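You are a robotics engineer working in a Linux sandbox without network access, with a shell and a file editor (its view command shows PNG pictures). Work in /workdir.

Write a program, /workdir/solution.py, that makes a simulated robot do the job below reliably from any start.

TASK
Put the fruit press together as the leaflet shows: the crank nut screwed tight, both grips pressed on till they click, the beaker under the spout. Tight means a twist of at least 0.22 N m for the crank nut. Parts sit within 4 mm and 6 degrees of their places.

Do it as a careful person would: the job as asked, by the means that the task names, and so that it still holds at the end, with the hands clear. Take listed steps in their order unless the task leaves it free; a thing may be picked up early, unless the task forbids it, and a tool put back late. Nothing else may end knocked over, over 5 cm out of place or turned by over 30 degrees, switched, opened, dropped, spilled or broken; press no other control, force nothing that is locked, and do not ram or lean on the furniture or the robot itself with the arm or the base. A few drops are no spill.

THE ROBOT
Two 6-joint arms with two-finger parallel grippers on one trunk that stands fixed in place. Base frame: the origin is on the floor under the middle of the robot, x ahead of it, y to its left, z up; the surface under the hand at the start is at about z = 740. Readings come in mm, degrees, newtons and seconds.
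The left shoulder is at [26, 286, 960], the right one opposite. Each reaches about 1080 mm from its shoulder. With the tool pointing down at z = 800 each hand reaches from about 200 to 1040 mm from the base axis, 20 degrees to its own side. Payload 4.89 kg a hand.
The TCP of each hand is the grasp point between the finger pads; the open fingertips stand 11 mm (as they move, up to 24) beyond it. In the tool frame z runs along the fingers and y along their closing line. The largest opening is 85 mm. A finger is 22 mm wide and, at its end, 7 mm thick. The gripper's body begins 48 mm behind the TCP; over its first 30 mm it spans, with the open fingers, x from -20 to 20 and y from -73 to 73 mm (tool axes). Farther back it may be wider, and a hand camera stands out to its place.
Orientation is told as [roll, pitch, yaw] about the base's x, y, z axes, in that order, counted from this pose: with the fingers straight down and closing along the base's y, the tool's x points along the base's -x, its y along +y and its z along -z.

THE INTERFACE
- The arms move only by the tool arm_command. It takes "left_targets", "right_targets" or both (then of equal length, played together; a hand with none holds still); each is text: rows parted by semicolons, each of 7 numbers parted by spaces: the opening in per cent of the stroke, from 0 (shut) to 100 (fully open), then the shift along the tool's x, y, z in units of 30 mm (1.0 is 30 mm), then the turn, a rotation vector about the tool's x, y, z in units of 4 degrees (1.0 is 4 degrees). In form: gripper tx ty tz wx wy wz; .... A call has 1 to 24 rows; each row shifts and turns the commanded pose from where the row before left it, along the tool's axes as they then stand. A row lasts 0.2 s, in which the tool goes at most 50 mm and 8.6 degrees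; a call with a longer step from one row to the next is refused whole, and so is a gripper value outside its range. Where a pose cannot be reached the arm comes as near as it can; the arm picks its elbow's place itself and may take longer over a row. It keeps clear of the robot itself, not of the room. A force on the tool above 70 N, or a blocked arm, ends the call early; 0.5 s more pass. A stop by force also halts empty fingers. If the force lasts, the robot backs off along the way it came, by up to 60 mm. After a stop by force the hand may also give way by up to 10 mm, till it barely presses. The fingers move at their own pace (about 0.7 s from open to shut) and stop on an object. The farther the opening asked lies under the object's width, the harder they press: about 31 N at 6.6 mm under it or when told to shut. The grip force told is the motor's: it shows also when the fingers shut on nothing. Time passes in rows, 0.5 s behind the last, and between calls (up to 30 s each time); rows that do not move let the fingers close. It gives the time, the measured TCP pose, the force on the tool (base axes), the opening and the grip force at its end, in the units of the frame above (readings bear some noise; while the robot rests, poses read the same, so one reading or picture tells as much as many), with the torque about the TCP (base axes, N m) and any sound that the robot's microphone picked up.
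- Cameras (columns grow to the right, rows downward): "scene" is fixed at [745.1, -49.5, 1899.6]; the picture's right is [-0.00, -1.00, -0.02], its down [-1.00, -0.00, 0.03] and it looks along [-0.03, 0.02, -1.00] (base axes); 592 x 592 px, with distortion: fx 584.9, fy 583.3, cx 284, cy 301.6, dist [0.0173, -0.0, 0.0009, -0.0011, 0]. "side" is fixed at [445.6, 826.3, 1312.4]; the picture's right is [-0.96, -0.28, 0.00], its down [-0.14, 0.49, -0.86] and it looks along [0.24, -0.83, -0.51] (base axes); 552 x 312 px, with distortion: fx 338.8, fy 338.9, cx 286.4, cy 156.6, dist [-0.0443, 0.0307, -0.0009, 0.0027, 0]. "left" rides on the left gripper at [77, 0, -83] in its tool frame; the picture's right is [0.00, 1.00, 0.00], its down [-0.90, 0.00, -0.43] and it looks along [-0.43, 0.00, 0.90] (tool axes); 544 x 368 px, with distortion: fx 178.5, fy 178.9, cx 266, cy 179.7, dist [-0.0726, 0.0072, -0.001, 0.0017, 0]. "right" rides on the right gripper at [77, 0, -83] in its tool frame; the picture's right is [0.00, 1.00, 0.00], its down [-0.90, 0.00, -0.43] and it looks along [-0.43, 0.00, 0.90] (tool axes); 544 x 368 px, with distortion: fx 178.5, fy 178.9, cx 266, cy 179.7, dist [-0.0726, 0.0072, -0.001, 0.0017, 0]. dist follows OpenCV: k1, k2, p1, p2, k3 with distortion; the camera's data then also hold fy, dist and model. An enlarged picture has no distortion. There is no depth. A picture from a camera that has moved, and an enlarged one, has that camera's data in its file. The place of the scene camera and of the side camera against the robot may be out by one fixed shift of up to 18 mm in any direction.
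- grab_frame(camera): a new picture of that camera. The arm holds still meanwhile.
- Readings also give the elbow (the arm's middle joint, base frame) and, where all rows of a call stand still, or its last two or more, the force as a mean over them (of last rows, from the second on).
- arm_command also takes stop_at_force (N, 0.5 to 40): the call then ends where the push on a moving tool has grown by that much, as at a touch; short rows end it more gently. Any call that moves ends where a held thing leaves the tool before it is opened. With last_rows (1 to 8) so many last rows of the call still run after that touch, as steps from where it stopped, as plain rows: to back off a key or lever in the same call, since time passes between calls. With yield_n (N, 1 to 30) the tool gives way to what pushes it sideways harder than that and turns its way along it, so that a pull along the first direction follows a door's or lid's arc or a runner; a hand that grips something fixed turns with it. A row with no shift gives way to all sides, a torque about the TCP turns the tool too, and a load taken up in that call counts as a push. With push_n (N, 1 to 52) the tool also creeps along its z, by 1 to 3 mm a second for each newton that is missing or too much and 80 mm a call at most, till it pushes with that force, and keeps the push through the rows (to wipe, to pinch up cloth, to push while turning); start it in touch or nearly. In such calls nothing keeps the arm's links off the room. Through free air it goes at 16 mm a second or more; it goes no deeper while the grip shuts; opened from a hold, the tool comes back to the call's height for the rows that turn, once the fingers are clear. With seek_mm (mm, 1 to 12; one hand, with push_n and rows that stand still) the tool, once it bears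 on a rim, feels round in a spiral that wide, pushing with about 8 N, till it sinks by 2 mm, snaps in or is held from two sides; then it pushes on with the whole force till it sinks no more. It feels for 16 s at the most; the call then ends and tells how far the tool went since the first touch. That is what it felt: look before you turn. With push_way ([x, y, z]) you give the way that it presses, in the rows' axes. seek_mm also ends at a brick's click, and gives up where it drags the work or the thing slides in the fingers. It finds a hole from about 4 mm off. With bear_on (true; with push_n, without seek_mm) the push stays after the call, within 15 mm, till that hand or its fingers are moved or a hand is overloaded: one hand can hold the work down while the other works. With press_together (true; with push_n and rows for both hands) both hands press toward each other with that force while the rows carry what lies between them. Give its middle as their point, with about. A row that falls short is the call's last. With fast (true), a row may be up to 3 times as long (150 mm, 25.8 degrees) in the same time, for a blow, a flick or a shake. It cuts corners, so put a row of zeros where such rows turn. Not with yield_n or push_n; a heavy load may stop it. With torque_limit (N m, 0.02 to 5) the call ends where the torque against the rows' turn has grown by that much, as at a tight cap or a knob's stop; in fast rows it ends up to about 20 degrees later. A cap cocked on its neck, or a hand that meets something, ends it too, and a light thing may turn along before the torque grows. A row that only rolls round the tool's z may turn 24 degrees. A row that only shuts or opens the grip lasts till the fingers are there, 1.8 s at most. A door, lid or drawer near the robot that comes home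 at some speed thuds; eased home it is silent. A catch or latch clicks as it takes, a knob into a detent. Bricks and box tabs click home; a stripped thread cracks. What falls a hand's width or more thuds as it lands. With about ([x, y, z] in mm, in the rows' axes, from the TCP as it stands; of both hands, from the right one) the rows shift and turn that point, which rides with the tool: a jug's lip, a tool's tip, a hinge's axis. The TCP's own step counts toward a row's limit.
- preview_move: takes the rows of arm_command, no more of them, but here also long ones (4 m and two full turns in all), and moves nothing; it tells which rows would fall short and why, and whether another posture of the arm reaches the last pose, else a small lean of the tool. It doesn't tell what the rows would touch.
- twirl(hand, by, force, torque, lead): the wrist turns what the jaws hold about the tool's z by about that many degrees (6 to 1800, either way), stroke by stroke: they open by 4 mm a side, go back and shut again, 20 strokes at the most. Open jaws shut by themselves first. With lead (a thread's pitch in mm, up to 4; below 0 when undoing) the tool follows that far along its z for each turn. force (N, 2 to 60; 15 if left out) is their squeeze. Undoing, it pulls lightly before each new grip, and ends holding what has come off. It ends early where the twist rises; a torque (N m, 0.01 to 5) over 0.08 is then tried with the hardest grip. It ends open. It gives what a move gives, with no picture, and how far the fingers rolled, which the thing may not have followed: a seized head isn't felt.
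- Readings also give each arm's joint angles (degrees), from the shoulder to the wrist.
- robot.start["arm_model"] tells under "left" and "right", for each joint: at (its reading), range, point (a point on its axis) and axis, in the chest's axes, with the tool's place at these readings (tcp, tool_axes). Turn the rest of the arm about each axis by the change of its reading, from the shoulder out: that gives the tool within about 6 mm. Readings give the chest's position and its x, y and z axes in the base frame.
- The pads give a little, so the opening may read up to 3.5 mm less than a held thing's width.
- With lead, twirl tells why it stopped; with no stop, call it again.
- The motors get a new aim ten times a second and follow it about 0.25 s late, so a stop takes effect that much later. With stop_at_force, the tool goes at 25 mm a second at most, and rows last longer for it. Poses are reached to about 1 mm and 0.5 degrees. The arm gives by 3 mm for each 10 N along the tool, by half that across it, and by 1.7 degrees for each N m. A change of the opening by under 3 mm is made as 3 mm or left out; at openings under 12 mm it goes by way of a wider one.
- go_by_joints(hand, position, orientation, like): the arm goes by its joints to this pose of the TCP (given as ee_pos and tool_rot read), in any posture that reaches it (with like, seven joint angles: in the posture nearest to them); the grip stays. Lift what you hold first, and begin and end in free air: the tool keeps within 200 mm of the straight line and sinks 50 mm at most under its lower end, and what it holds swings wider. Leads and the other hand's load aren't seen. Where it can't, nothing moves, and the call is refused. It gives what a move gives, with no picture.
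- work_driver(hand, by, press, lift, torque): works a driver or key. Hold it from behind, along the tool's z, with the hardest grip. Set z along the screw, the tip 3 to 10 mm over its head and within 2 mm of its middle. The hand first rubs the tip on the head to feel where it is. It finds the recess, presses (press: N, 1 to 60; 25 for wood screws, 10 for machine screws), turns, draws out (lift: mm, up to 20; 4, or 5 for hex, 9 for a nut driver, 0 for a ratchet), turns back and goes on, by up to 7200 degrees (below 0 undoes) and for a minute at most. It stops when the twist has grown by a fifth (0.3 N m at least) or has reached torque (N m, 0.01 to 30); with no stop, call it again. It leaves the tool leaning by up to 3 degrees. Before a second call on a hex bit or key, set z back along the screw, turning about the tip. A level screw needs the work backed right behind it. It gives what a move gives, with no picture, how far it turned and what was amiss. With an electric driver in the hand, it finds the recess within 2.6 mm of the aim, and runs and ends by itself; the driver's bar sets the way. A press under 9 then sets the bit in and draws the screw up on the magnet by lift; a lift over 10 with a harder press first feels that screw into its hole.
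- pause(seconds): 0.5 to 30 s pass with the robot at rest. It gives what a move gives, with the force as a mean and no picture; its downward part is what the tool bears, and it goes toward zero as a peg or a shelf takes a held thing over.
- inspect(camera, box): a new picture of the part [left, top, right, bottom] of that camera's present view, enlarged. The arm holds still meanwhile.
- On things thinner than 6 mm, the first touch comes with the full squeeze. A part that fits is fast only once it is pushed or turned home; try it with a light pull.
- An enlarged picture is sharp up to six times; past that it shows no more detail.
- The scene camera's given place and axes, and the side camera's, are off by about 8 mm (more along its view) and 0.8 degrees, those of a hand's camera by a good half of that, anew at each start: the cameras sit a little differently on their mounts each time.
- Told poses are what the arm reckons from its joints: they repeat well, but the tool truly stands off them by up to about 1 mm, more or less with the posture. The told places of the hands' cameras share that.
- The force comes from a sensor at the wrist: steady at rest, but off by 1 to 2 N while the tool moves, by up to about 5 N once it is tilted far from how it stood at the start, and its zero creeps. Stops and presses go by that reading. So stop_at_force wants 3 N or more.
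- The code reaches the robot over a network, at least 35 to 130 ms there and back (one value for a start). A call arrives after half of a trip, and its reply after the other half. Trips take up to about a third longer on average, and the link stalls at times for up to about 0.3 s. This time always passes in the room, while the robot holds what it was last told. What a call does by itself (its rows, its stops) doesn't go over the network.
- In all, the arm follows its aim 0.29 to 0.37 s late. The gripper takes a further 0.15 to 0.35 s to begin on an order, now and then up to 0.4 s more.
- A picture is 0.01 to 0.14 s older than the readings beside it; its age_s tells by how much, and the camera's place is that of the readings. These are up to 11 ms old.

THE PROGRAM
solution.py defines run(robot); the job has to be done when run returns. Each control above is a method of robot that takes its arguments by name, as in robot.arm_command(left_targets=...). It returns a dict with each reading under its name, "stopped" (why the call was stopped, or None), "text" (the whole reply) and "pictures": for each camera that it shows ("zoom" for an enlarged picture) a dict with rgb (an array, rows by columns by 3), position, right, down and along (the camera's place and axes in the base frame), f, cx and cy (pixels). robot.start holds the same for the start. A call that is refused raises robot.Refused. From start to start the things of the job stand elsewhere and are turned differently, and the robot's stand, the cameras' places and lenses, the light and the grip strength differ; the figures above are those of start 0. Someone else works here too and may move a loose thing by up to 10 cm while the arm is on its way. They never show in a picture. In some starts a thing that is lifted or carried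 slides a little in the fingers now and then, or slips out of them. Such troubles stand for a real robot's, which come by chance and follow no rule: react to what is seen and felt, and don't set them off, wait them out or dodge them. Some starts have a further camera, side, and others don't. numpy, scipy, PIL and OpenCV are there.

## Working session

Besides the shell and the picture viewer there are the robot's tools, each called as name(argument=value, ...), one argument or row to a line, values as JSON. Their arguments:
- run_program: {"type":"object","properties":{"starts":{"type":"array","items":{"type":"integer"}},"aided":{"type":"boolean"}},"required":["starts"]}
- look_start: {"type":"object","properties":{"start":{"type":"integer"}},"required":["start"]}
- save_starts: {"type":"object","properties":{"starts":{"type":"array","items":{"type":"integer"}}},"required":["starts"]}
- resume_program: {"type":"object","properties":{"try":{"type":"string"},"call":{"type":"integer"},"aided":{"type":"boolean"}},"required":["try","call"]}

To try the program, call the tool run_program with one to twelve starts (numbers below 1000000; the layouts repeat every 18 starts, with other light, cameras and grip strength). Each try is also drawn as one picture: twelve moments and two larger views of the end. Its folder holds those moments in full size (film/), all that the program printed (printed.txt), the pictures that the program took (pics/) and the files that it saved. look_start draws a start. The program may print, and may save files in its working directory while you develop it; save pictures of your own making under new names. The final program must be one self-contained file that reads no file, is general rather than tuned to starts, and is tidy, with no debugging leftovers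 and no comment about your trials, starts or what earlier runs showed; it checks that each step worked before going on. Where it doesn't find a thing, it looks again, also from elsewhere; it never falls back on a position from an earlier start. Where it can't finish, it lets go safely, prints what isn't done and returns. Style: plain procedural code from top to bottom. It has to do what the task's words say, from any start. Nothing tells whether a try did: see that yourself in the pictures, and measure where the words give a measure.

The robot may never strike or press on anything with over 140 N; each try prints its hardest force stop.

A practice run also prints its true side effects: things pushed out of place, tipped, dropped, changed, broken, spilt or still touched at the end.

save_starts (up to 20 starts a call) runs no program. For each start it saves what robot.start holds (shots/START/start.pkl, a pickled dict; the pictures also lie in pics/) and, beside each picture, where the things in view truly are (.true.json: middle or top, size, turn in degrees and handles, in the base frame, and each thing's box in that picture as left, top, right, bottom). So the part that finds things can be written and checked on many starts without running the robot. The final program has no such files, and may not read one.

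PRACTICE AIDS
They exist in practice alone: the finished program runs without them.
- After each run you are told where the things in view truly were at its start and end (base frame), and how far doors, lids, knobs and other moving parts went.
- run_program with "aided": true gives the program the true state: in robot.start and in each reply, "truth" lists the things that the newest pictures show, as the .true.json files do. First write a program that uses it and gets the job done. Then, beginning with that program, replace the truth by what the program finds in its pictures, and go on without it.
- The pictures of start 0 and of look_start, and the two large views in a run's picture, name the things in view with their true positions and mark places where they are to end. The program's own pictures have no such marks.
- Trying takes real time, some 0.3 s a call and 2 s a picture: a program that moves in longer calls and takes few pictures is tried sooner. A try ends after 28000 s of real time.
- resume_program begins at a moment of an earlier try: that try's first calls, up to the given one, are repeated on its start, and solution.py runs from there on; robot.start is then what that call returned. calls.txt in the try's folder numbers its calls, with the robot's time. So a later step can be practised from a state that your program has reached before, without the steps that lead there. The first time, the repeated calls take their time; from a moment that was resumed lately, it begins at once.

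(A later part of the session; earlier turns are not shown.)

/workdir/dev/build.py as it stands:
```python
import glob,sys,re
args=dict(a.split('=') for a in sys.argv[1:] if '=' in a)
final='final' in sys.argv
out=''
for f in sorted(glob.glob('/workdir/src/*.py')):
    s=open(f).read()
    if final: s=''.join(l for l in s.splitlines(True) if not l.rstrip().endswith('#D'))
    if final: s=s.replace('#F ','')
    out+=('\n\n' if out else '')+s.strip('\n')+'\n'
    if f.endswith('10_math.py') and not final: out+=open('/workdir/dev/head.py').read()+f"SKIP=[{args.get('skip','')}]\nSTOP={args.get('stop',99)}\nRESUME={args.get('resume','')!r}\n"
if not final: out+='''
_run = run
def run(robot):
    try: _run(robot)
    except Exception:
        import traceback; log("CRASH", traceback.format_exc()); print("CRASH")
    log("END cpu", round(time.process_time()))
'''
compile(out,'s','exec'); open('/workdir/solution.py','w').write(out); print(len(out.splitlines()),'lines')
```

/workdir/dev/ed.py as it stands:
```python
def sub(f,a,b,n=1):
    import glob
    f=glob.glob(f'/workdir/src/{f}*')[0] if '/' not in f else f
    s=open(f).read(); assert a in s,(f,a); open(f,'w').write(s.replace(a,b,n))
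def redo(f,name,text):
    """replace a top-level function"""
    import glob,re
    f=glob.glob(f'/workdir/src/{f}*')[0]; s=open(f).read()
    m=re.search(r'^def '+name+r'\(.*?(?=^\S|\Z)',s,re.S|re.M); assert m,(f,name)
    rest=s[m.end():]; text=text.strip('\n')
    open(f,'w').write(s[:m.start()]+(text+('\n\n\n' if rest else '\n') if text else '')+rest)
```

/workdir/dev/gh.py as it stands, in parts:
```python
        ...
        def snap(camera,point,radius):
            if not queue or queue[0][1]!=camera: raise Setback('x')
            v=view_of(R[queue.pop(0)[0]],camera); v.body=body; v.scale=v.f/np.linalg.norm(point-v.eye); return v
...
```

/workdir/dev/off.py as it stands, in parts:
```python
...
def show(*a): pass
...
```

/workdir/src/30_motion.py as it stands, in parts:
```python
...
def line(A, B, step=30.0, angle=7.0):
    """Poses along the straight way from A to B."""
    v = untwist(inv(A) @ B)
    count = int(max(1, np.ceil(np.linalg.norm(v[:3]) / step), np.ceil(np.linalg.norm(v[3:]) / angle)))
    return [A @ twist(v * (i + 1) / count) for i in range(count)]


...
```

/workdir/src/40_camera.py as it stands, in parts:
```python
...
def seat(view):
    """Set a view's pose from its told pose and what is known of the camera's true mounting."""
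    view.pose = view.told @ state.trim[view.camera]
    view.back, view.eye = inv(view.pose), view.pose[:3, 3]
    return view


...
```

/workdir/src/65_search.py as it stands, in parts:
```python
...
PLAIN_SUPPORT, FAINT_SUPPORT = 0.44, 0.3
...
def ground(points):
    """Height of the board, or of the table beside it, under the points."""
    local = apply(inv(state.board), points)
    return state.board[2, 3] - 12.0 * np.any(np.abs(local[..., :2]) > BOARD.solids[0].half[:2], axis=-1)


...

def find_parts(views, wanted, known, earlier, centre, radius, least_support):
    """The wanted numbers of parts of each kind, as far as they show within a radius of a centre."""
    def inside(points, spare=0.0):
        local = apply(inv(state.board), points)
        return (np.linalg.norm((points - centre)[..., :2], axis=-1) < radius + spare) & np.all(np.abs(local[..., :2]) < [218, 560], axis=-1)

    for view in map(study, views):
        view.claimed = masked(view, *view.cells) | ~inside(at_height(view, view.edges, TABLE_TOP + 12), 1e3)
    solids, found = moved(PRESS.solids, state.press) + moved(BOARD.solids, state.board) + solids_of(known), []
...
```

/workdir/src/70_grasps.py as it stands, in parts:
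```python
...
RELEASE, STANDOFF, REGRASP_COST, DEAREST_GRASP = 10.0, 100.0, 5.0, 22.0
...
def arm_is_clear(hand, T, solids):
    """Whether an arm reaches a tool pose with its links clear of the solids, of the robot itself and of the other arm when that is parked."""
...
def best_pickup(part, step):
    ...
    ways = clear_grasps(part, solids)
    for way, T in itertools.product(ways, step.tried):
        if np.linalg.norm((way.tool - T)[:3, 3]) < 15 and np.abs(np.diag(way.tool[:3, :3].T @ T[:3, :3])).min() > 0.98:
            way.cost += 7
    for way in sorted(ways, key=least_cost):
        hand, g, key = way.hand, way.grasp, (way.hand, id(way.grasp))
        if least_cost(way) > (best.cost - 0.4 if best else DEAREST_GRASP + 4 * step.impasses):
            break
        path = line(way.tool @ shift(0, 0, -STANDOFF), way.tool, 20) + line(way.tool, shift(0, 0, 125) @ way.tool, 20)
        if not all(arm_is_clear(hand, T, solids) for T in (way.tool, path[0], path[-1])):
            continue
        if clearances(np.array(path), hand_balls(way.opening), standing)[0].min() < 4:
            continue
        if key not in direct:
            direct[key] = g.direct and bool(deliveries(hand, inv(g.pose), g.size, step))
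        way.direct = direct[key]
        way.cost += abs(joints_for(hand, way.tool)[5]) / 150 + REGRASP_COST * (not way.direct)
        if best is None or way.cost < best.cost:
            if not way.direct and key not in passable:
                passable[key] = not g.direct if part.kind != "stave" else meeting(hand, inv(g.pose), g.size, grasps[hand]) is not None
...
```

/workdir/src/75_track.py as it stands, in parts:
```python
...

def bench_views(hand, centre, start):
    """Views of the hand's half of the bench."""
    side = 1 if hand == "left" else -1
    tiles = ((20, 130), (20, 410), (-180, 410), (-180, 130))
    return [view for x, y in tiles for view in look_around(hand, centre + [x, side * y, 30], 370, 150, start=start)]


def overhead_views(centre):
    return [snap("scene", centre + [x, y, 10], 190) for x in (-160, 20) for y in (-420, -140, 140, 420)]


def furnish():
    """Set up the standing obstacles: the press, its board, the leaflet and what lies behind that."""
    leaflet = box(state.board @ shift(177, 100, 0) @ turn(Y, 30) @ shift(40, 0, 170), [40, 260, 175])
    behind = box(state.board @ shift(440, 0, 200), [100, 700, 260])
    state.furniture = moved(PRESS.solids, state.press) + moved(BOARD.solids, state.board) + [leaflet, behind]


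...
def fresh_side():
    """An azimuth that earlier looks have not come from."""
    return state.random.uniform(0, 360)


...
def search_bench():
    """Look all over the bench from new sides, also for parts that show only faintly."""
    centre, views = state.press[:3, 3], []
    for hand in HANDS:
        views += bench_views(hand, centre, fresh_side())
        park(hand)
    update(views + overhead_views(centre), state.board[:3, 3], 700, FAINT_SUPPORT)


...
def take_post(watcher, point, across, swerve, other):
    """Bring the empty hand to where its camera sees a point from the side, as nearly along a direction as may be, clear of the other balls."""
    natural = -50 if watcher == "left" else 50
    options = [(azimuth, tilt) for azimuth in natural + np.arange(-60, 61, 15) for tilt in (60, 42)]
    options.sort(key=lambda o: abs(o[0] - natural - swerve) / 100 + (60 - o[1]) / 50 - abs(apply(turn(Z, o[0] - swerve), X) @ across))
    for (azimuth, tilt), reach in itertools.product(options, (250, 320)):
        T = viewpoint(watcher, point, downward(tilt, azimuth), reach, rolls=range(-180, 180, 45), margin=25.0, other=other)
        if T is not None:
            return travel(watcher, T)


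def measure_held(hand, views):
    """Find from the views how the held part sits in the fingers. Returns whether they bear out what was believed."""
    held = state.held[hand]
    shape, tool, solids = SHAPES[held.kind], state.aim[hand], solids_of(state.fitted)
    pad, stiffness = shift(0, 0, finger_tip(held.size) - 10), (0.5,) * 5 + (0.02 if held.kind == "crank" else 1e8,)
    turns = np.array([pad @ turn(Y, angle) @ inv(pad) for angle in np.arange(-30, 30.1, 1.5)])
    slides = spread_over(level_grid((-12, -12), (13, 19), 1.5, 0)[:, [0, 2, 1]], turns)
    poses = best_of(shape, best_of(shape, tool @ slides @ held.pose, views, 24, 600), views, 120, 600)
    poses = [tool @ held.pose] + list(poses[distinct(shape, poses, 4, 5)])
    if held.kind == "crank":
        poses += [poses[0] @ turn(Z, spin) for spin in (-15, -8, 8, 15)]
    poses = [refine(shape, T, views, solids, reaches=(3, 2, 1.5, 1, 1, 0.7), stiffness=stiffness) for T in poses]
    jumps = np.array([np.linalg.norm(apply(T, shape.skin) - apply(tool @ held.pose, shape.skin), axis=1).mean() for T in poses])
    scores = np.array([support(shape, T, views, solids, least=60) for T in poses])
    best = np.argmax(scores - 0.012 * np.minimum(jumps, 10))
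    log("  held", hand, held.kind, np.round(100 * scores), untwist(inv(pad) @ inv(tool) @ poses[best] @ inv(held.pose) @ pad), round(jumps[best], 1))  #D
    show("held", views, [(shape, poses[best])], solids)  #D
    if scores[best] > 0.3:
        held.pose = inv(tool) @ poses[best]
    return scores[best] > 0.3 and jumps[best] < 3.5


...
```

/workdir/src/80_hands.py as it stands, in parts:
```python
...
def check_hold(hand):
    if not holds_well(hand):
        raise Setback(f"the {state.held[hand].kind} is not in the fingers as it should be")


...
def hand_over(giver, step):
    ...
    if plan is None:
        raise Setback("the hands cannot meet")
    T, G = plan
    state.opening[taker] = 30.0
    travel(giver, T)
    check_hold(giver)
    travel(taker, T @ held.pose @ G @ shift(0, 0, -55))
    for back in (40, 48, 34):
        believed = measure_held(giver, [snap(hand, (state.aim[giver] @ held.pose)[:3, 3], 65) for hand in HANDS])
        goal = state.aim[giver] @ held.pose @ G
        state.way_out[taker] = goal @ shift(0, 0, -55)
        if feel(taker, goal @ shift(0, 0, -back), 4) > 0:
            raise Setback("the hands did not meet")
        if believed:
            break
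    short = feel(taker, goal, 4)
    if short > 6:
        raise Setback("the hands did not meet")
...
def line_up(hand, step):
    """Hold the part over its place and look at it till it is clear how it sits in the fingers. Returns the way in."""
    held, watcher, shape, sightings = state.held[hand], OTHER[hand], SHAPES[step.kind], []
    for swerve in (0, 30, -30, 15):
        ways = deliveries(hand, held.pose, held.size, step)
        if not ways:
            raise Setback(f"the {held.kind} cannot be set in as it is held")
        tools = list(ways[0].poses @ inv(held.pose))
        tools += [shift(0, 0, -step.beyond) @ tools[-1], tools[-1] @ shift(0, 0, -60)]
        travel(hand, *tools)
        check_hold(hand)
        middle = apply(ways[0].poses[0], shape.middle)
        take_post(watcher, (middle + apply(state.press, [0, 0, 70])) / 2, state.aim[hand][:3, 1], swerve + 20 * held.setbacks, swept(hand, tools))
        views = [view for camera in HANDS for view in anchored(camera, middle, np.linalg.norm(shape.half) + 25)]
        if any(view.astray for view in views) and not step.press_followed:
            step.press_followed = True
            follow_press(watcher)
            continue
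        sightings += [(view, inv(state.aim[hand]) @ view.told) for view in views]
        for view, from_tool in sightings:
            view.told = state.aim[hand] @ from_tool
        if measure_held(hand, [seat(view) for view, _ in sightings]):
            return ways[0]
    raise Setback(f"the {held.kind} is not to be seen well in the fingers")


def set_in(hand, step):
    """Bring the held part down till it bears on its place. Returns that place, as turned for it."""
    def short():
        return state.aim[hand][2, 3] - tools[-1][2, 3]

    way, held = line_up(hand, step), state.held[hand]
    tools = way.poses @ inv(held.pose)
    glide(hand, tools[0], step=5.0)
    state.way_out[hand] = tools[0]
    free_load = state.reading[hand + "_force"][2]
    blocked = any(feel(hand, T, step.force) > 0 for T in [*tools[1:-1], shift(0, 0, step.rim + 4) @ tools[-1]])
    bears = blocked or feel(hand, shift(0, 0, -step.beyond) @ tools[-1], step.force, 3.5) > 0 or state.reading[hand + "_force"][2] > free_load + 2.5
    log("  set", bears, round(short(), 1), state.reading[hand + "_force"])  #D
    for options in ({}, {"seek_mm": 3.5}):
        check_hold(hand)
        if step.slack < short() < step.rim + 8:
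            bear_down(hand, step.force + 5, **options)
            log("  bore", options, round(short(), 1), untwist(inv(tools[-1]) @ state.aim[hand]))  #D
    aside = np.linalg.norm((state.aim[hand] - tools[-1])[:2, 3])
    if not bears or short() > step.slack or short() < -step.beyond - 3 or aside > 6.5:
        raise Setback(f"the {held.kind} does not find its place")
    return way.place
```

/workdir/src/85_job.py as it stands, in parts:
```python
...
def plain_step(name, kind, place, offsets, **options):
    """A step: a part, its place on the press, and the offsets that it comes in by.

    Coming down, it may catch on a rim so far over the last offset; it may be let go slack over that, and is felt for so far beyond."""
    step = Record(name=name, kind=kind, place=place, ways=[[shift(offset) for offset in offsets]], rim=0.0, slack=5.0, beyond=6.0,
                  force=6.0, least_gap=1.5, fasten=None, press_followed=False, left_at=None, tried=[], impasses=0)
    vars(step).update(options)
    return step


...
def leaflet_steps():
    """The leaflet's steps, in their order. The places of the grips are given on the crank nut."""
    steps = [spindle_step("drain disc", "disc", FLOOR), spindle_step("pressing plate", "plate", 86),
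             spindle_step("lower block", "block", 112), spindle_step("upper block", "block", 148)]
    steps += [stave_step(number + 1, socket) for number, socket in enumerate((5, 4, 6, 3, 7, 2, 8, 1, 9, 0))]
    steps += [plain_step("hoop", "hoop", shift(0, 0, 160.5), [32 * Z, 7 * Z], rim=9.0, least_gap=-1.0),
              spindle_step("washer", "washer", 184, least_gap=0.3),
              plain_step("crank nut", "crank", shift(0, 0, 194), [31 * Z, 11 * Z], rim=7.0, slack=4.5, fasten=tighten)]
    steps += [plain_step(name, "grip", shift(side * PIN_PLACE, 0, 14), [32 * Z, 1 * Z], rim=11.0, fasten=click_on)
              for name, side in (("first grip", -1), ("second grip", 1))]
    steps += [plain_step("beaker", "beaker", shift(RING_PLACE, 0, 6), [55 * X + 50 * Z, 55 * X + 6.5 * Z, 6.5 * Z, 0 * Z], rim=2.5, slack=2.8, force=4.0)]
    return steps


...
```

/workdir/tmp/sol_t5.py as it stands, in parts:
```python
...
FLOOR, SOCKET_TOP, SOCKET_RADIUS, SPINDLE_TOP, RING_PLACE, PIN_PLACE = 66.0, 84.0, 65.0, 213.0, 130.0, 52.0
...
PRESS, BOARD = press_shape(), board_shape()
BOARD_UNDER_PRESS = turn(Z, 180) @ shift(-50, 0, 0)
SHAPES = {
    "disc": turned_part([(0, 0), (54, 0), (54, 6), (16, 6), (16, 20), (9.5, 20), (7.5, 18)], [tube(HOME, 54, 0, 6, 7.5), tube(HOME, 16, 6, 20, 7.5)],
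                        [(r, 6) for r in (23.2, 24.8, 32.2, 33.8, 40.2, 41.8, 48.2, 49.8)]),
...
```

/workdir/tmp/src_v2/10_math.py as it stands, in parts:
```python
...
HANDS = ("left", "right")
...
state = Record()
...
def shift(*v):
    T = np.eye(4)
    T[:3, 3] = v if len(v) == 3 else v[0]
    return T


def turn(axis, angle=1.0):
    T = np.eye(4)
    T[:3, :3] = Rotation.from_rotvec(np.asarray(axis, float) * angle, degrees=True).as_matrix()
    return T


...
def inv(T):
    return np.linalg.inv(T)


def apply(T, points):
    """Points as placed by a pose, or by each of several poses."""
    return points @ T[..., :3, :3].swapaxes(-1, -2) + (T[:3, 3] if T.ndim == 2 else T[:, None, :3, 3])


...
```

```bash
cd /workdir && cp -r src tmp/src_021 && cat > tmp/e1.py <<'EOF'
exec(open('/workdir/dev/ed.py').read())
# grips: two posts, no seek, put down after a miss
sub('75','''    natural = -50 if watcher == "left" else 50
''','''    natural, state.opening[watcher] = -50 if watcher == "left" else 50, 85.0
''')
sub('80','''    for swerve in (0, 30, -30, 15):
        ways''','''    for swerve in (0, 30, -30, 15, -15):
        ways''')
sub('80','''        if measure_held(hand, [seat(view) for view, _ in sightings]):
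            return ways[0]''','''        if measure_held(hand, [seat(view) for view, _ in sightings]) < step.agreement and len(sightings) >= step.sightings:
            return ways[0]''')
sub('75','''    """Find from the views how the held part sits in the fingers. Returns whether they bear out what was believed."""''',
'''    """Find from the views how the held part sits in the fingers. Returns how far that is from what was believed, inf if it does not show."""''')
sub('75','''    if scores[best] > 0.3:
        held.pose = inv(tool) @ poses[best]
    return scores[best] > 0.3 and jumps[best] < 3.5''','''    if scores[best] < 0.3:
        return np.inf
    held.pose = inv(tool) @ poses[best]
    return jumps[best]''')
sub('80','''for hand in HANDS])
        goal = state.aim[giver]''','''for hand in HANDS]) < 3.5
        goal = state.aim[giver]''')
sub('80','''        return state.aim[hand][2, 3] - tools[-1][2, 3]

''','''        return state.aim[hand][2, 3] - tools[-1][2, 3]

    def astray():
        return np.linalg.norm((state.aim[hand] - tools[-1])[:2, 3]) > 6.5

''')
sub('80','''    for options in ({}, {"seek_mm": 3.5}):
        check_hold(hand)
        if step.slack < short() < step.rim + 8:''','''    for options in [{}] + [{"seek_mm": 3.5}] * step.seeks:
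        check_hold(hand)
        if step.slack < short() < step.rim + 8 and not astray():''')
sub('80','''    aside = np.linalg.norm((state.aim[hand] - tools[-1])[:2, 3])
    if not bears or short() > step.slack or short() < -step.beyond - 3 or aside > 6.5:
''','''    if not bears or short() > step.slack or short() < -step.beyond - 3 or astray():
        held.setbacks += 2 * (held.kind == "grip")  # a grip that has caught may have swung round between the pads
''')
sub('85','''    Coming down, it may catch on a rim so far over the last offset; it may be let go slack over that, and is felt for so far beyond."""''',
'''    First so many sightings must show it in the fingers, and agree to so many mm. Coming down, it may catch on a rim so far over
    the last offset, and then seeks its seat or not; it may be let go slack over that offset, and is felt for so far beyond."""''')
sub('85','''force=6.0, least_gap=1.5, fasten=None, press_followed=False, left_at=None, tried=[], impasses=0)''',
'''sightings=1, agreement=3.5, seeks=True, force=6.0, least_gap=1.5, fasten=None,
                  press_followed=False, left_at=None, tried=[], impasses=0)''')
sub('85','''[32 * Z, 1 * Z], rim=11.0, fasten=click_on)
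              for name''','''[32 * Z, 1 * Z], rim=11.0, slack=4.0,
                         sightings=3, agreement=1.5, seeks=False, fasten=click_on) for name''')
sub('85','''    steps += [plain_step("beaker", "beaker", shift(RING_PLACE, 0, 6), [55 * X + 50 * Z, 55 * X + 6.5 * Z, 6.5 * Z, 0 * Z], rim=2.5, slack=2.8, force=4.0)]
    return steps''','''    under_spout = [55 * X + 50 * Z, 55 * X + 14 * Z, 18 * X + 6.5 * Z, 6.5 * Z, 0 * Z]
    return steps + [plain_step("beaker", "beaker", shift(RING_PLACE, 0, 6), under_spout, rim=2.5, slack=2.8, force=4.0, seeks=False)]''')
# exact stand-off pose
sub('70','''        path = line(way.tool @ shift(0, 0, -STANDOFF), way.tool, 20) + line(way.tool, shift(0, 0, 125) @ way.tool, 20)
        if not all(arm_is_clear(hand, T, solids) for T in (way.tool, path[0], path[-1])):
            continue
''','''        stops = way.tool, way.tool @ shift(0, 0, -STANDOFF), shift(0, 0, 125) @ way.tool
        if not all(arm_is_clear(hand, T, solids) for T in stops):
            continue
        path = [way.tool] + line(way.tool, stops[1], 20) + line(way.tool, stops[2], 20)
''')
# wider search once something has gone missing
sub('65','''        local = apply(inv(state.board), points)
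        return (np.linalg.norm((points - centre)[..., :2], axis=-1) < radius + spare) & np.all(np.abs(local[..., :2]) < [218, 560], axis=-1)
''','''        return (np.linalg.norm((points - centre)[..., :2], axis=-1) < radius + spare) & on_bench(points)
''')
sub('65','''def find_parts(''','''def on_bench(points):
    """Which points are over the board or the table round it. Once a part has gone missing, the room beside the leaflet counts too."""
    x, y, _ = np.moveaxis(apply(inv(state.board), points), -1, 0)
    if not state.missed:
        return (np.abs(x) < 218) & (np.abs(y) < 560)
    return (x > -260) & (x < np.where(np.abs(y - LEAFLET_FOOT[1]) < LEAFLET_HALF, LEAFLET_FOOT[0] + 8, 335)) & (np.abs(y) < 650)


def find_parts(''')
sub('60','''BOARD_UNDER_PRESS = turn(Z, 180) @ shift(-50, 0, 0)
''','''BOARD_UNDER_PRESS = turn(Z, 180) @ shift(-50, 0, 0)
LEAFLET_FOOT, LEAFLET_HALF = (177, 100, 0), 260
''')
sub('75','''shift(177, 100, 0) @ turn(Y, 30) @ shift(40, 0, 170), [40, 260, 175])''','''shift(LEAFLET_FOOT) @ turn(Y, 30) @ shift(40, 0, 170), [40, LEAFLET_HALF, 175])''')
EOF
python tmp/e1.py && sed -n 1,60p src/10_math.py && cat dev/off.py dev/t6.py
```

```text
import itertools
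from types import SimpleNamespace as Record

import cv2
import numpy as np
from scipy import ndimage, sparse
from scipy.spatial import cKDTree
from scipy.spatial.transform import Rotation

# Lengths are in mm, angles in degrees, poses are 4 x 4 matrices in the base frame.
HANDS = ("left", "right")
OTHER = {"left": "right", "right": "left"}
X, Y, Z = np.eye(3)
POINTING_DOWN = np.diag([-1.0, 1.0, -1.0, 1.0])

state = Record()


# ---------------------------------------------------------------- geometry

def unit(v):
    return v / np.maximum(np.linalg.norm(v, axis=-1, keepdims=True), 1e-9)


def shift(*v):
    T = np.eye(4)
    T[:3, 3] = v if len(v) == 3 else v[0]
    return T


def turn(axis, angle=1.0):
    T = np.eye(4)
    T[:3, :3] = Rotation.from_rotvec(np.asarray(axis, float) * angle, degrees=True).as_matrix()
    return T


def frame(origin, z, x=X):
    """The pose at origin with its z axis along z and its x axis as near to x as can be."""
    z = unit(np.asarray(z, float))
    y = unit(np.cross(z, x + np.array([1e-6, 2e-6, 3e-6])))
    T = np.zeros(z.shape[:-1] + (4, 4))
    T[..., :3, :], T[..., 3, 3] = np.stack(np.broadcast_arrays(np.cross(y, z), y, z, origin), -1), 1
    return T


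def inv(T):
    return np.linalg.inv(T)


def apply(T, points):
    """Points as placed by a pose, or by each of several poses."""
    return points @ T[..., :3, :3].swapaxes(-1, -2) + (T[:3, 3] if T.ndim == 2 else T[:, None, :3, 3])


def twist(v):
    """A small motion as a pose: three shifts and a rotation vector."""
    return shift(v[:3]) @ turn(v[3:])


def untwist(T):
import glob,pickle,sys,time,json,re
for _f in sorted(glob.glob('/workdir/src/[1-8]*.py')): exec(compile(open(_f).read(),_f,'exec'))
np.set_printoptions(precision=2,suppress=True,linewidth=200)
state.trim={c:np.eye(4) for c in('left','right','scene','side')}
state.random=np.random.default_rng(0); state.missed=set()
def log(*a): pass
def brief(p): return ''
def show(*a): pass
def scene(i):
    state.press,state.board,state.loose=pickle.load(open(f'/workdir/tmp/pb{i}.pkl','rb')); state.fitted=[]; state.held=dict.fromkeys(HANDS); state.opening={h:40. for h in HANDS}
    for p in state.loose: p.setbacks=0
    state.reading={h+'_joint angles':np.insert(PARKED,2,0) for h in HANDS}|{h+'_opening':40 for h in HANDS}
    furnish()
def unpack(d):
    d=dict(d); d['rgb']=cv2.imdecode(d.pop('png'),1); d.setdefault('scale',d['f']/(d['told'][2,3]-770)); return seat(Record(**d))
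def load(f): return [unpack(d) for d in pickle.load(open(f,'rb'))]
def truth(i):
    names={}
    for f in sorted(glob.glob(f'/workdir/shots/{i%18}/pics/*.true.json')):
        for t in json.load(open(f))['things']: names[(t['name'],tuple(t['centre']))]=t
    return list(names.values())
def sheet(ims,out,cols=3,scale=1):
    ims=[cv2.resize(i,None,fx=scale,fy=scale,interpolation=cv2.INTER_AREA if scale<1 else cv2.INTER_CUBIC) for i in ims]
    H=max(i.shape[0] for i in ims);W=max(i.shape[1] for i in ims); rows=(len(ims)+cols-1)//cols
    M=np.zeros((rows*H,cols*W,3),np.uint8)
    for k,i in enumerate(ims): M[k//cols*H:k//cols*H+i.shape[0],k%cols*W:k%cols*W+i.shape[1]]=i
    cv2.imwrite(out,M[:,:,::-1])
def old(f):
    z=pickle.load(open(f,'rb'))
    return seat(Record(camera=z['cam'],told=told_pose(z),f=z['f'],centre=np.array([z['cx'],z['cy']]),rgb=np.ascontiguousarray(z['rgb']),body=np.zeros((0,4))))
def dataset(d):
    V={k:load(f'{d}/{k}.pkl') for k in('scene','cal_left','cal_right','sur_left','sur_right')}
    for c in state.trim: state.trim[c]=np.eye(4)
    vs=sum(V.values(),[])
    for v in vs: seat(v)
    calibrate(vs); return V
def edge_img(v):
    im=(study(v).rgb*0.8).astype(np.uint8); im[v.cells]=(0,255,255); return im
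def overlay(v,items,scale=2,solids=(),crop=None):
    im=cv2.resize(v.rgb,None,fx=scale,fy=scale,interpolation=cv2.INTER_CUBIC); study(v)
    for sh,T,*rest in items:
        o=visible(sh,T,v,solids)
        if not len(o): continue
        off=misfits(v,T,o,2.5)[1]
        for p,e in zip(project(v,apply(T,o[:,:3])),off):
            cv2.circle(im,tuple(np.rint((p*scale+scale/2-.5)*16).astype(int)),16,(0,255,255) if abs(e)<1.2 else (255,0,255),-1,cv2.LINE_AA,4)
        if rest: cv2.putText(im,str(rest[0]),tuple((project(v,T[:3,3])*scale).astype(int)),0,.5,(255,255,255),1,cv2.LINE_AA)
    if crop is not None:
        P,r=crop; c=project(v,np.array(P,float))*scale; r=r/pixel_size(v,np.array(P,float))*scale
        im=cv2.warpAffine(im,np.array([[200/r,0,200-c[0]*200/r],[0,200/r,200-c[1]*200/r]]),(400,400))
    return im
def tri(*obs):
    eyes=np.array([v.eye for v,u in obs]); d=np.array([rays(v,u) for v,u in obs]); p=meeting_points(eyes,d,np.zeros(len(obs),int))[0]
    return p, np.round([np.linalg.norm(np.cross(p-e,unit(x))) for e,x in zip(eyes,d)],1)
def onplane(v,u,p0,n):
    d=rays(v,u); return v.eye+d*((np.array(p0)-v.eye)@n)/(d@np.array(n))
def fitdims(make,x0,views,its=(4,3,2,1.5,1,1,1),names=None):
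    x=np.array(x0,float)
    for reach in its:
        sh,T=make(x); seen=visible(sh,T,[study(v) for v in views],()); o0=placed_outline(T,sh.outline); Js=[]
        os_=[]
        for k in range(len(x)):
            s2,T2=make(x+1e-4*np.eye(len(x))[k]); os_.append(placed_outline(T2,s2.outline))
        N=np.eye(len(x))*.05; b=np.zeros(len(x))
        for v,rows in zip(views,seen):
            if not len(rows): continue
            size=pixel_size(v,T[:3,3]); n,off=misfits(v,o0[rows],max(1.5*reach/size,1.5)); f=np.isfinite(off); rows=rows[f]; n=n[f]; off=off[f]
            J=np.stack([((project(v,o[rows,:3])-project(v,o0[rows,:3]))*n).sum(1)/1e-4 if len(o)==len(o0) else 0*off for o in os_],1)
            w=1/(1+(off/max(.6*reach/size,.6))**2)**2; N+=J.T@(J*w[:,None]); b+=J.T@(off*w)
        x+=np.linalg.solve(N,b)
    return x
def dsdir(i): return f'/workdir/runs/00{6 if i<12 else 7}_start{i}'
def cached(i):
    import os
    f=f'/workdir/tmp/trim{i}.pkl'
    if not os.path.exists(f):
        V=dataset(dsdir(i)); pickle.dump(state.trim,open(f,'wb')); return V
    state.trim=pickle.load(open(f,'rb'))
    return {k:load(f'{dsdir(i)}/{k}.pkl') for k in('scene','cal_left','cal_right','sur_left','sur_right')}
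NAMES={'drain disc':'disc','pressing plate':'plate','packing block':'block','thrust washer':'washer','oak stave':'stave','iron hoop':'hoop'}
def compare(parts,tr):
    tr=[t for t in tr if t['name'] in NAMES]; out=[]; used=set(); errs=[]
    for p in parts:
        c=apply(p.pose,SHAPES[p.kind].middle); m=[(np.linalg.norm(c-t['centre']),k) for k,t in enumerate(tr) if NAMES[t['name']]==p.kind]
        if m:
            d,k=min(m); out.append(f"{p.kind[:2]}{p.score*100:.0f}"+('' if d<3.5 else f'!{d:.0f}@{c.round()}'))
            if d<6: used.add(k); errs.append(np.r_[c-tr[k]['centre'],c[1]])
        else: out.append(f"{p.kind[:2]}{p.score*100:.0f}({slope(p.pose[:3,2]):.0f})")
    e=np.array(errs); mid=state.press[1,3]
    return str(e[e[:,3]>mid,:3].mean(0).round(1))+str(e[e[:,3]<mid,:3].mean(0).round(1))+' '.join(o for o in out if '!' in o or int(o[2:4])<50)+''.join(f" MISS {t['name']}{t['centre']}t{t['tilt']}" for k,t in enumerate(tr) if k not in used)
def plan(centre,r=130,px=380,mark=None,parts=None):
    g=np.stack(np.meshgrid(np.linspace(r,-r,px),np.linspace(r,-r,px),indexing='ij'),-1)+centre[:2]; im=np.zeros((px,px,3),np.uint8)
    im[:]=np.where(ground(np.dstack([g,0*g[...,0]]))[...,None]>state.board[2,3]-1,200,150)
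    def draw(solids,col):
        for s in sorted(solids,key=lambda s:s.pose[2,3]):
            if s.half[:2].max()>200: continue
            if s.bore is None: P=np.array(list(itertools.product(*[(-h,h) for h in s.half])))
            else: P=np.array([[s.half[0]*np.cos(a),s.half[0]*np.sin(a),z] for a in np.linspace(0,6.28,40) for z in(-s.half[2],s.half[2])])
            u=((centre[:2]+r-apply(s.pose,P)[:,:2])*px/2/r)[:,::-1]; h=cv2.convexHull(np.int32(u*8))
            if not s.bore or s.bore<30: cv2.fillConvexPoly(im,h,col,cv2.LINE_AA,3)
            cv2.polylines(im,[h],True,(0,0,0),1,cv2.LINE_AA,3)
    draw(state.furniture,(120,60,60))
    for p in sorted(parts or state.loose,key=lambda p:p.pose[2,3]): draw(solids_of([p]),(60,160,255) if p is mark else (200,150,80))
    return im
def restore(f):
    vars(state).update(pickle.load(open(f,'rb'))); put_arms(**{h:joints_for(h,state.aim[h]) for h in HANDS})
def put_arms(**q):
    state.reading=getattr(state,'reading',{})|{h+'_joint angles':np.insert(v,2,0) for h,v in q.items()}|{h+'_opening':state.opening[h] for h in q}
def run_views(d):
    """the zoom pictures of a try by call number (files are numbered in their own way)"""
    calls=[int(l.split()[0]) for l in open(d+'/calls.txt') if l.split() and l.split()[-1]=='inspect']
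    files=sorted(glob.glob(d+'/pics/*_zoom.json'),key=lambda f:int(f.split('/')[-1].split('_')[0]))
    return dict(zip(calls,files))
def view_of(f,camera):
    j=json.load(open(f)); rgb=cv2.imread(f[:-4]+'png')[:,:,::-1].copy()
    return seat(Record(camera=camera,told=told_pose(j),f=j['f'],centre=np.array([j['cx'],j['cy']]),rgb=rgb,body=np.zeros((0,4)),scale=1.5))
def tool_of(f,hand): return told_pose(json.load(open(f)))@inv(state.mount[hand])
# offline planner on layouts moved to other bench positions: args like 3:450:30[:seed]
exec(open('/workdir/dev/off.py').read())
class Stop(Exception): pass
def travel(hand,*T): raise Stop
def log(*a): pass
for arg in sys.argv[1:]:
    i,*pos=map(int,arg.split(':')); scene(i); out=[]; t=time.time()
    if pos:
        D=shift(pos[0]-state.press[0,3],pos[1]-state.press[1,3],0)
        state.press,state.board=D@state.press,D@state.board
        for p in state.loose: p.pose=D@p.pose
        furnish()
    for st in leaflet_steps():
        if st.kind=='grip': st.place=inv(state.press)@[p for p in state.fitted if p.kind=='crank'][0].pose@turn(Z,20*i)@st.place
        c=[p for p in state.loose if p.kind==st.kind]; w=choose(st,c)
        if w is None:
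            p=max(c,key=urgency); out.append(st.kind[:2]+'!'+str(middle_of(p).round().astype(int).tolist()).replace(' ','')+str(len(c)))
            st.impasses+=1
            if st.kind=='stave':
                for k in range(5):
                    plans=shove_plans(p,30*(k%4))
                    try: shove(p,30*(k%4)); out.append('NOSHOVE'); break
                    except Stop: p.pose=plans[0].pose; w=choose(st,[p])
                    if w: break
            if w is None: st.impasses=10; w=choose(st,c); out.append('DEAR')
        if w: p=w.part; out.append(f"{st.kind[:2].replace('st','')}{w.hand[0]}{'' if w.direct else '+'}{'c' if st.kind=='stave' and w.grasp.size==32 else ''}{w.cost+5*urgency(p):.0f}")
        else: out.append('FAIL')
        state.loose=[q for q in state.loose if q is not p]; state.fitted.append(Record(kind=st.kind,pose=state.press@st.place))
    print(arg,f'{time.time()-t:.0f}s',*out,flush=True)
```

View /workdir/start0/pics/000_scene.png

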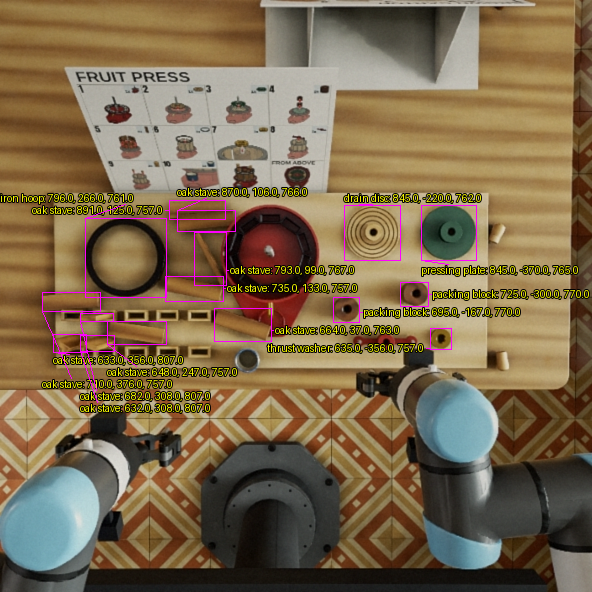

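```bash
cd /workdir && cat > tmp/e2.py <<'EOF'
exec(open('/workdir/dev/ed.py').read())
sub('65','(x > -260)','(x > -218)')
sub('65','(np.abs(y) < 650)','(np.abs(y) < 620)')
sub('75','''def bench_views(hand, centre, start):
    """Views of the hand's half of the bench."""
    side = 1 if hand == "left" else -1
    tiles = ((20, 130), (20, 410), (-180, 410), (-180, 130))
''','''def bench_views(hand, centre, start, far_tiles=()):
    """Views of the hand's half of the bench."""
    side = 1 if hand == "left" else -1
    tiles = (*far_tiles, (20, 130), (20, 410), (-180, 410), (-180, 130))
''')
sub('75','''def overhead_views(centre):
    return [snap("scene", centre + [x, y, 10], 190) for x in (-160, 20) for y''','''def overhead_views(centre, rows=(-160, 20)):
    return [snap("scene", centre + [x, y, 10], 190) for x in rows for y''')
sub('75','''        views += bench_views(hand, centre, fresh_side())
''','''        views += bench_views(hand, centre, fresh_side(), far_tiles=((190, 280), (190, 500)))
''')
sub('75','overhead_views(centre), state.board[:3, 3], 700, FAINT_SUPPORT)','overhead_views(centre, (-160, 20, 200)), state.board[:3, 3], 700, FAINT_SUPPORT)')
EOF
python tmp/e2.py && python dev/build.py && export OMP_NUM_THREADS=1 && (python dev/t6.py 0 1 2 3 4 5 6 7 8 > tmp/o1.txt 2>&1 & python dev/t6.py 9 10 11 12 13 14 15 16 17 > tmp/o2.txt 2>&1; wait; cat tmp/o1.txt tmp/o2.txt); cat src/45_calibrate.py | sed -n 1,80p
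```

```text
2176 lines
0 65s dir4 plr4 blr4 blr2 l4 l+7 l5 l+8 l+10 l+10 l+10 l+9 l+10 st![648,248,757]1 l+8 hol2 war2 crr2 grr4 grr6 bel3
1 35s dir4 plr4 blr5 blr2 l+10 l2 l3 l+9 l+9 l+8 l+9 r+11 r+11 l+17 hol2 war2 crr2 grr4 grr4 bel3
2 38s dir4 plr4 blr5 blr2 l3 l3 l4 l+8 l+8 l+8 l+8 l+10 l+9 l+11 hol2 war2 crr2 grr5 grr9 bel3
3 44s dir4 plr4 blr5 blr2 l2 l2 l2 l+9 l+8 l+8 l+11 l+19 l+20 l+8 hol2 war4 crr2 grr4 grr4 bel3
4 43s dir4 plr4 blr5 blr5 l4 l3 l2 l2 l+8 l+8 l+8 l+9 l+8 l+10 hol2 war5 crl4 grr4 grr4 bel3
5 51s dir4 plr4 blr5 blr2 l2 l2 l+8 l+7 l+8 l+9 l+11 r+10 l+10 l+10 hol2 war4 crr2 grr4 grr5 bel3
6 60s dir4 plr4 blr5 blr5 l2 l2 l2 l+8 l+8 l+8 l+9 l+11 l+11 l+14 hol2 war5 crl8 grr4 grr+16 bel3
7 54s dir4 plr4 blr5 blr5 l2 l2 l2 l2 l+8 r+9 r+9 l+9 l+12 l+c20 hol2 war5 crl9 grr4 grr4 bel3
8 41s dir4 plr4 blr5 blr5 l2 l2 l2 l+8 l+9 l+13 l+12 l+c13 l+18 st![595,493,759]1 l+9 hol2 war5 crl10 grr3 grr4 bel3
9 57s dir4 plr3 blr5 blr2 l+9 l+10 l5 l+9 l+9 r+8 l+8 l+10 l+8 st![212,431,751]1 l+10 hol2 war2 crr2 grr3 grr4 bel3
10 68s dir4 plr3 blr5 blr2 l2 l2 l+8 l+10 l+9 l+8 l+9 r+9 l+12 l+16 hol2 war4 crr2 grr4 grr+13 bel3
11 45s dir4 plr4 blr5 blr2 l3 l+9 l+10 l+8 l+9 l+8 r+8 l+7 l+8 l+11 hol2 war5 crr2 grr4 grr4 bel3
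12 65s dir4 plr4 blr5 blr2 l2 l3 l2 r+8 r+8 l+11 l+10 l+9 l+13 st![397,368,757]1 l+9 hol2 war2 crr2 grr3 grr5 bel3
13 42s dir4 plr3 blr5 blr2 l+9 l3 l2 l+8 r+8 l+8 l+8 l+9 l+11 l+c16 hol2 war2 crr2 grr4 grr4 bel3
14 96s dir4 plr4 blr5 blr2 l2 r+7 l+9 l+10 l+9 l+11 r+12 l+16 l+8 l+17 hol2 war5 crr2 grr9 grr+15 bel3
15 44s dir4 plr4 blr5 blr2 l2 l2 l2 l+8 l+9 l+8 l+8 l+8 l+9 l+13 hol2 war6 crr2 grr4 grr4 bel3
16 47s dir4 plr4 blr5 blr2 l2 l2 l2 l2 l+8 l+8 l+9 l+c12 l+13 l+c18 hol2 war2 crr2 grr6 grr6 bel3
17 37s dir4 plr4 blr5 blr2 l+10 l2 l2 l2 l+8 r+9 l+8 l+8 l+9 st![560,351,757]1 l+8 hol2 war2 crr2 grr4 grr5 bel3

# ---------------------------------------------------------------- true mounting of the cameras

def meeting_points(eyes, directions, track):
    """For each track, the point nearest to all of its rays."""
    d = unit(directions)
    across = np.eye(3) - d[:, :, None] * d[:, None, :]
    A, b = np.zeros((track.max() + 1, 3, 3)) + 1e-9 * np.eye(3), np.zeros((track.max() + 1, 3, 1))
    np.add.at(A, track, across)
    np.add.at(b, track, across @ eyes[:, :, None])
    return np.linalg.solve(A, b)[:, :, 0]


def feature_tracks(views):
    """Sightings of spots that show in three views or more: view number, pixel and spot number of each."""
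    sift, matcher = cv2.SIFT_create(1000, contrastThreshold=0.02, enable_precise_upscale=True), cv2.BFMatcher()
    found = [sift.detectAndCompute(cv2.cvtColor(view.rgb, cv2.COLOR_RGB2GRAY), None) for view in views]
    seen_in = np.concatenate([np.full(len(keys), i) for i, (keys, _) in enumerate(found)])
    pixels = np.array([key.pt for keys, _ in found for key in keys])
    first, links = np.searchsorted(seen_in, range(len(views))), []
    for i, j in itertools.combinations(range(len(views)), 2):
        if min(len(found[i][0]), len(found[j][0])) < 10:
            continue
        matches = matcher.knnMatch(found[i][1], found[j][1], k=2)
        good = np.array([(first[i] + m.queryIdx, first[j] + m.trainIdx) for m, n in matches if m.distance < 0.7 * n.distance])
        if len(good) < 8:
            continue
        normal = unit(np.cross(rays(views[i], pixels[good[:, 0]]), rays(views[j], pixels[good[:, 1]])))
        miss = normal @ (views[j].eye - views[i].eye)
        links += list(good[(np.abs(miss) < 40) & (np.abs(miss - np.median(miss)) < 6)])
    if not links:
        raise Setback("the cameras see nothing in common")
    graph = sparse.coo_matrix((np.ones(len(links)), np.transpose(links)), shape=(len(pixels),) * 2)
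    track = sparse.csgraph.connected_components(graph, directed=False)[1]
    count = np.bincount(track)
    views_count = np.bincount(np.unique(np.c_[track, seen_in], axis=0)[:, 0])
    keep = ((count >= 3) & (count == views_count))[track]
    return seen_in[keep], pixels[keep], np.unique(track[keep], return_inverse=True)[1]


def calibrate(views):
    """Bundle adjustment: find how each camera really sits, such that the rays to the same spots meet."""
    seen_in, pixels, track = feature_tracks(views)
    cameras = sorted({view.camera for view in views})
    owner = np.array([cameras.index(view.camera) for view in views])
    doubt = [[5, 5, 9] + [0.5] * 3 if camera in HANDS else [15] * 3 + [1] * 3 for camera in cameras]
    doubt = np.ravel(doubt + [[0.2] * 3 + [0.03] * 3 if view.camera in HANDS else [0.01] * 6 for view in views])
    f = np.array([view.f for view in views])[seen_in, None]
    sight = np.c_[(pixels - np.array([view.centre for view in views])[seen_in]) / f, np.ones(len(f))]
    values = np.zeros(len(doubt))
    for tolerance in (8, 4, 2, 1, 1, 0.7, 0.7, 0.7):
        parts = values.reshape(-1, 6)
        poses = np.array([view.told @ twist(parts[k] + own) for view, k, own in zip(views, owner, parts[len(cameras):])])[seen_in]
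        R, eyes = poses[:, :3, :3], poses[:, :3, 3]
        spots = meeting_points(eyes, np.einsum("nij,nj->ni", R, sight), track)
        p = np.einsum("nji,nj->ni", R, spots[track] - eyes)
        depth = np.maximum(p[:, 2:], 50)
        miss = f * (p[:, :2] / depth - sight[:, :2])
        worst = np.zeros(len(spots))
        np.maximum.at(worst, track, np.linalg.norm(miss, axis=1))
        trust = (np.abs(spots[track, 2] - 860) < 190) / (1 + (worst[track] / tolerance / 2) ** 2) / tolerance
        lens = np.concatenate([np.broadcast_to(np.eye(2), (len(p), 2, 2)), -(p[:, :2] / depth)[:, :, None]], 2) * (f / depth * trust[:, None])[:, :, None]
        by_view = np.concatenate([-lens, np.radians(np.cross(lens, p[:, None]))], 2)
        J = np.zeros((len(p), 2, len(parts), 6))
        J[np.arange(len(p)), :, owner[seen_in]] = J[np.arange(len(p)), :, len(cameras) + seen_in] = by_view
        J, by_spot = J.reshape(len(p), 2, -1), lens @ R.transpose(0, 2, 1)
        spot_block, mixed = np.zeros((len(spots), 3, 3)) + 1e-6 * np.eye(3), np.zeros((len(spots), 3, len(values)))
        np.add.at(spot_block, track, by_spot.transpose(0, 2, 1) @ by_spot)
        np.add.at(mixed, track, by_spot.transpose(0, 2, 1) @ J)
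        J = (J - by_spot @ np.linalg.solve(spot_block, mixed)[track]).reshape(-1, len(values))
        normal = J.T @ J + np.diag(doubt**-2.0)
        values -= np.linalg.solve(normal, J.T @ (miss * trust[:, None]).ravel() + values / doubt**2)
    for camera, v in zip(cameras, values.reshape(-1, 6)):
        state.trim[camera] = twist(v)
    for view in views:
        seat(view)
    spread = np.sqrt(np.diag(np.linalg.inv(normal))).reshape(-1, 6)
    return max(spread[cameras.index(hand), :3].max() for hand in HANDS if hand in cameras)
```

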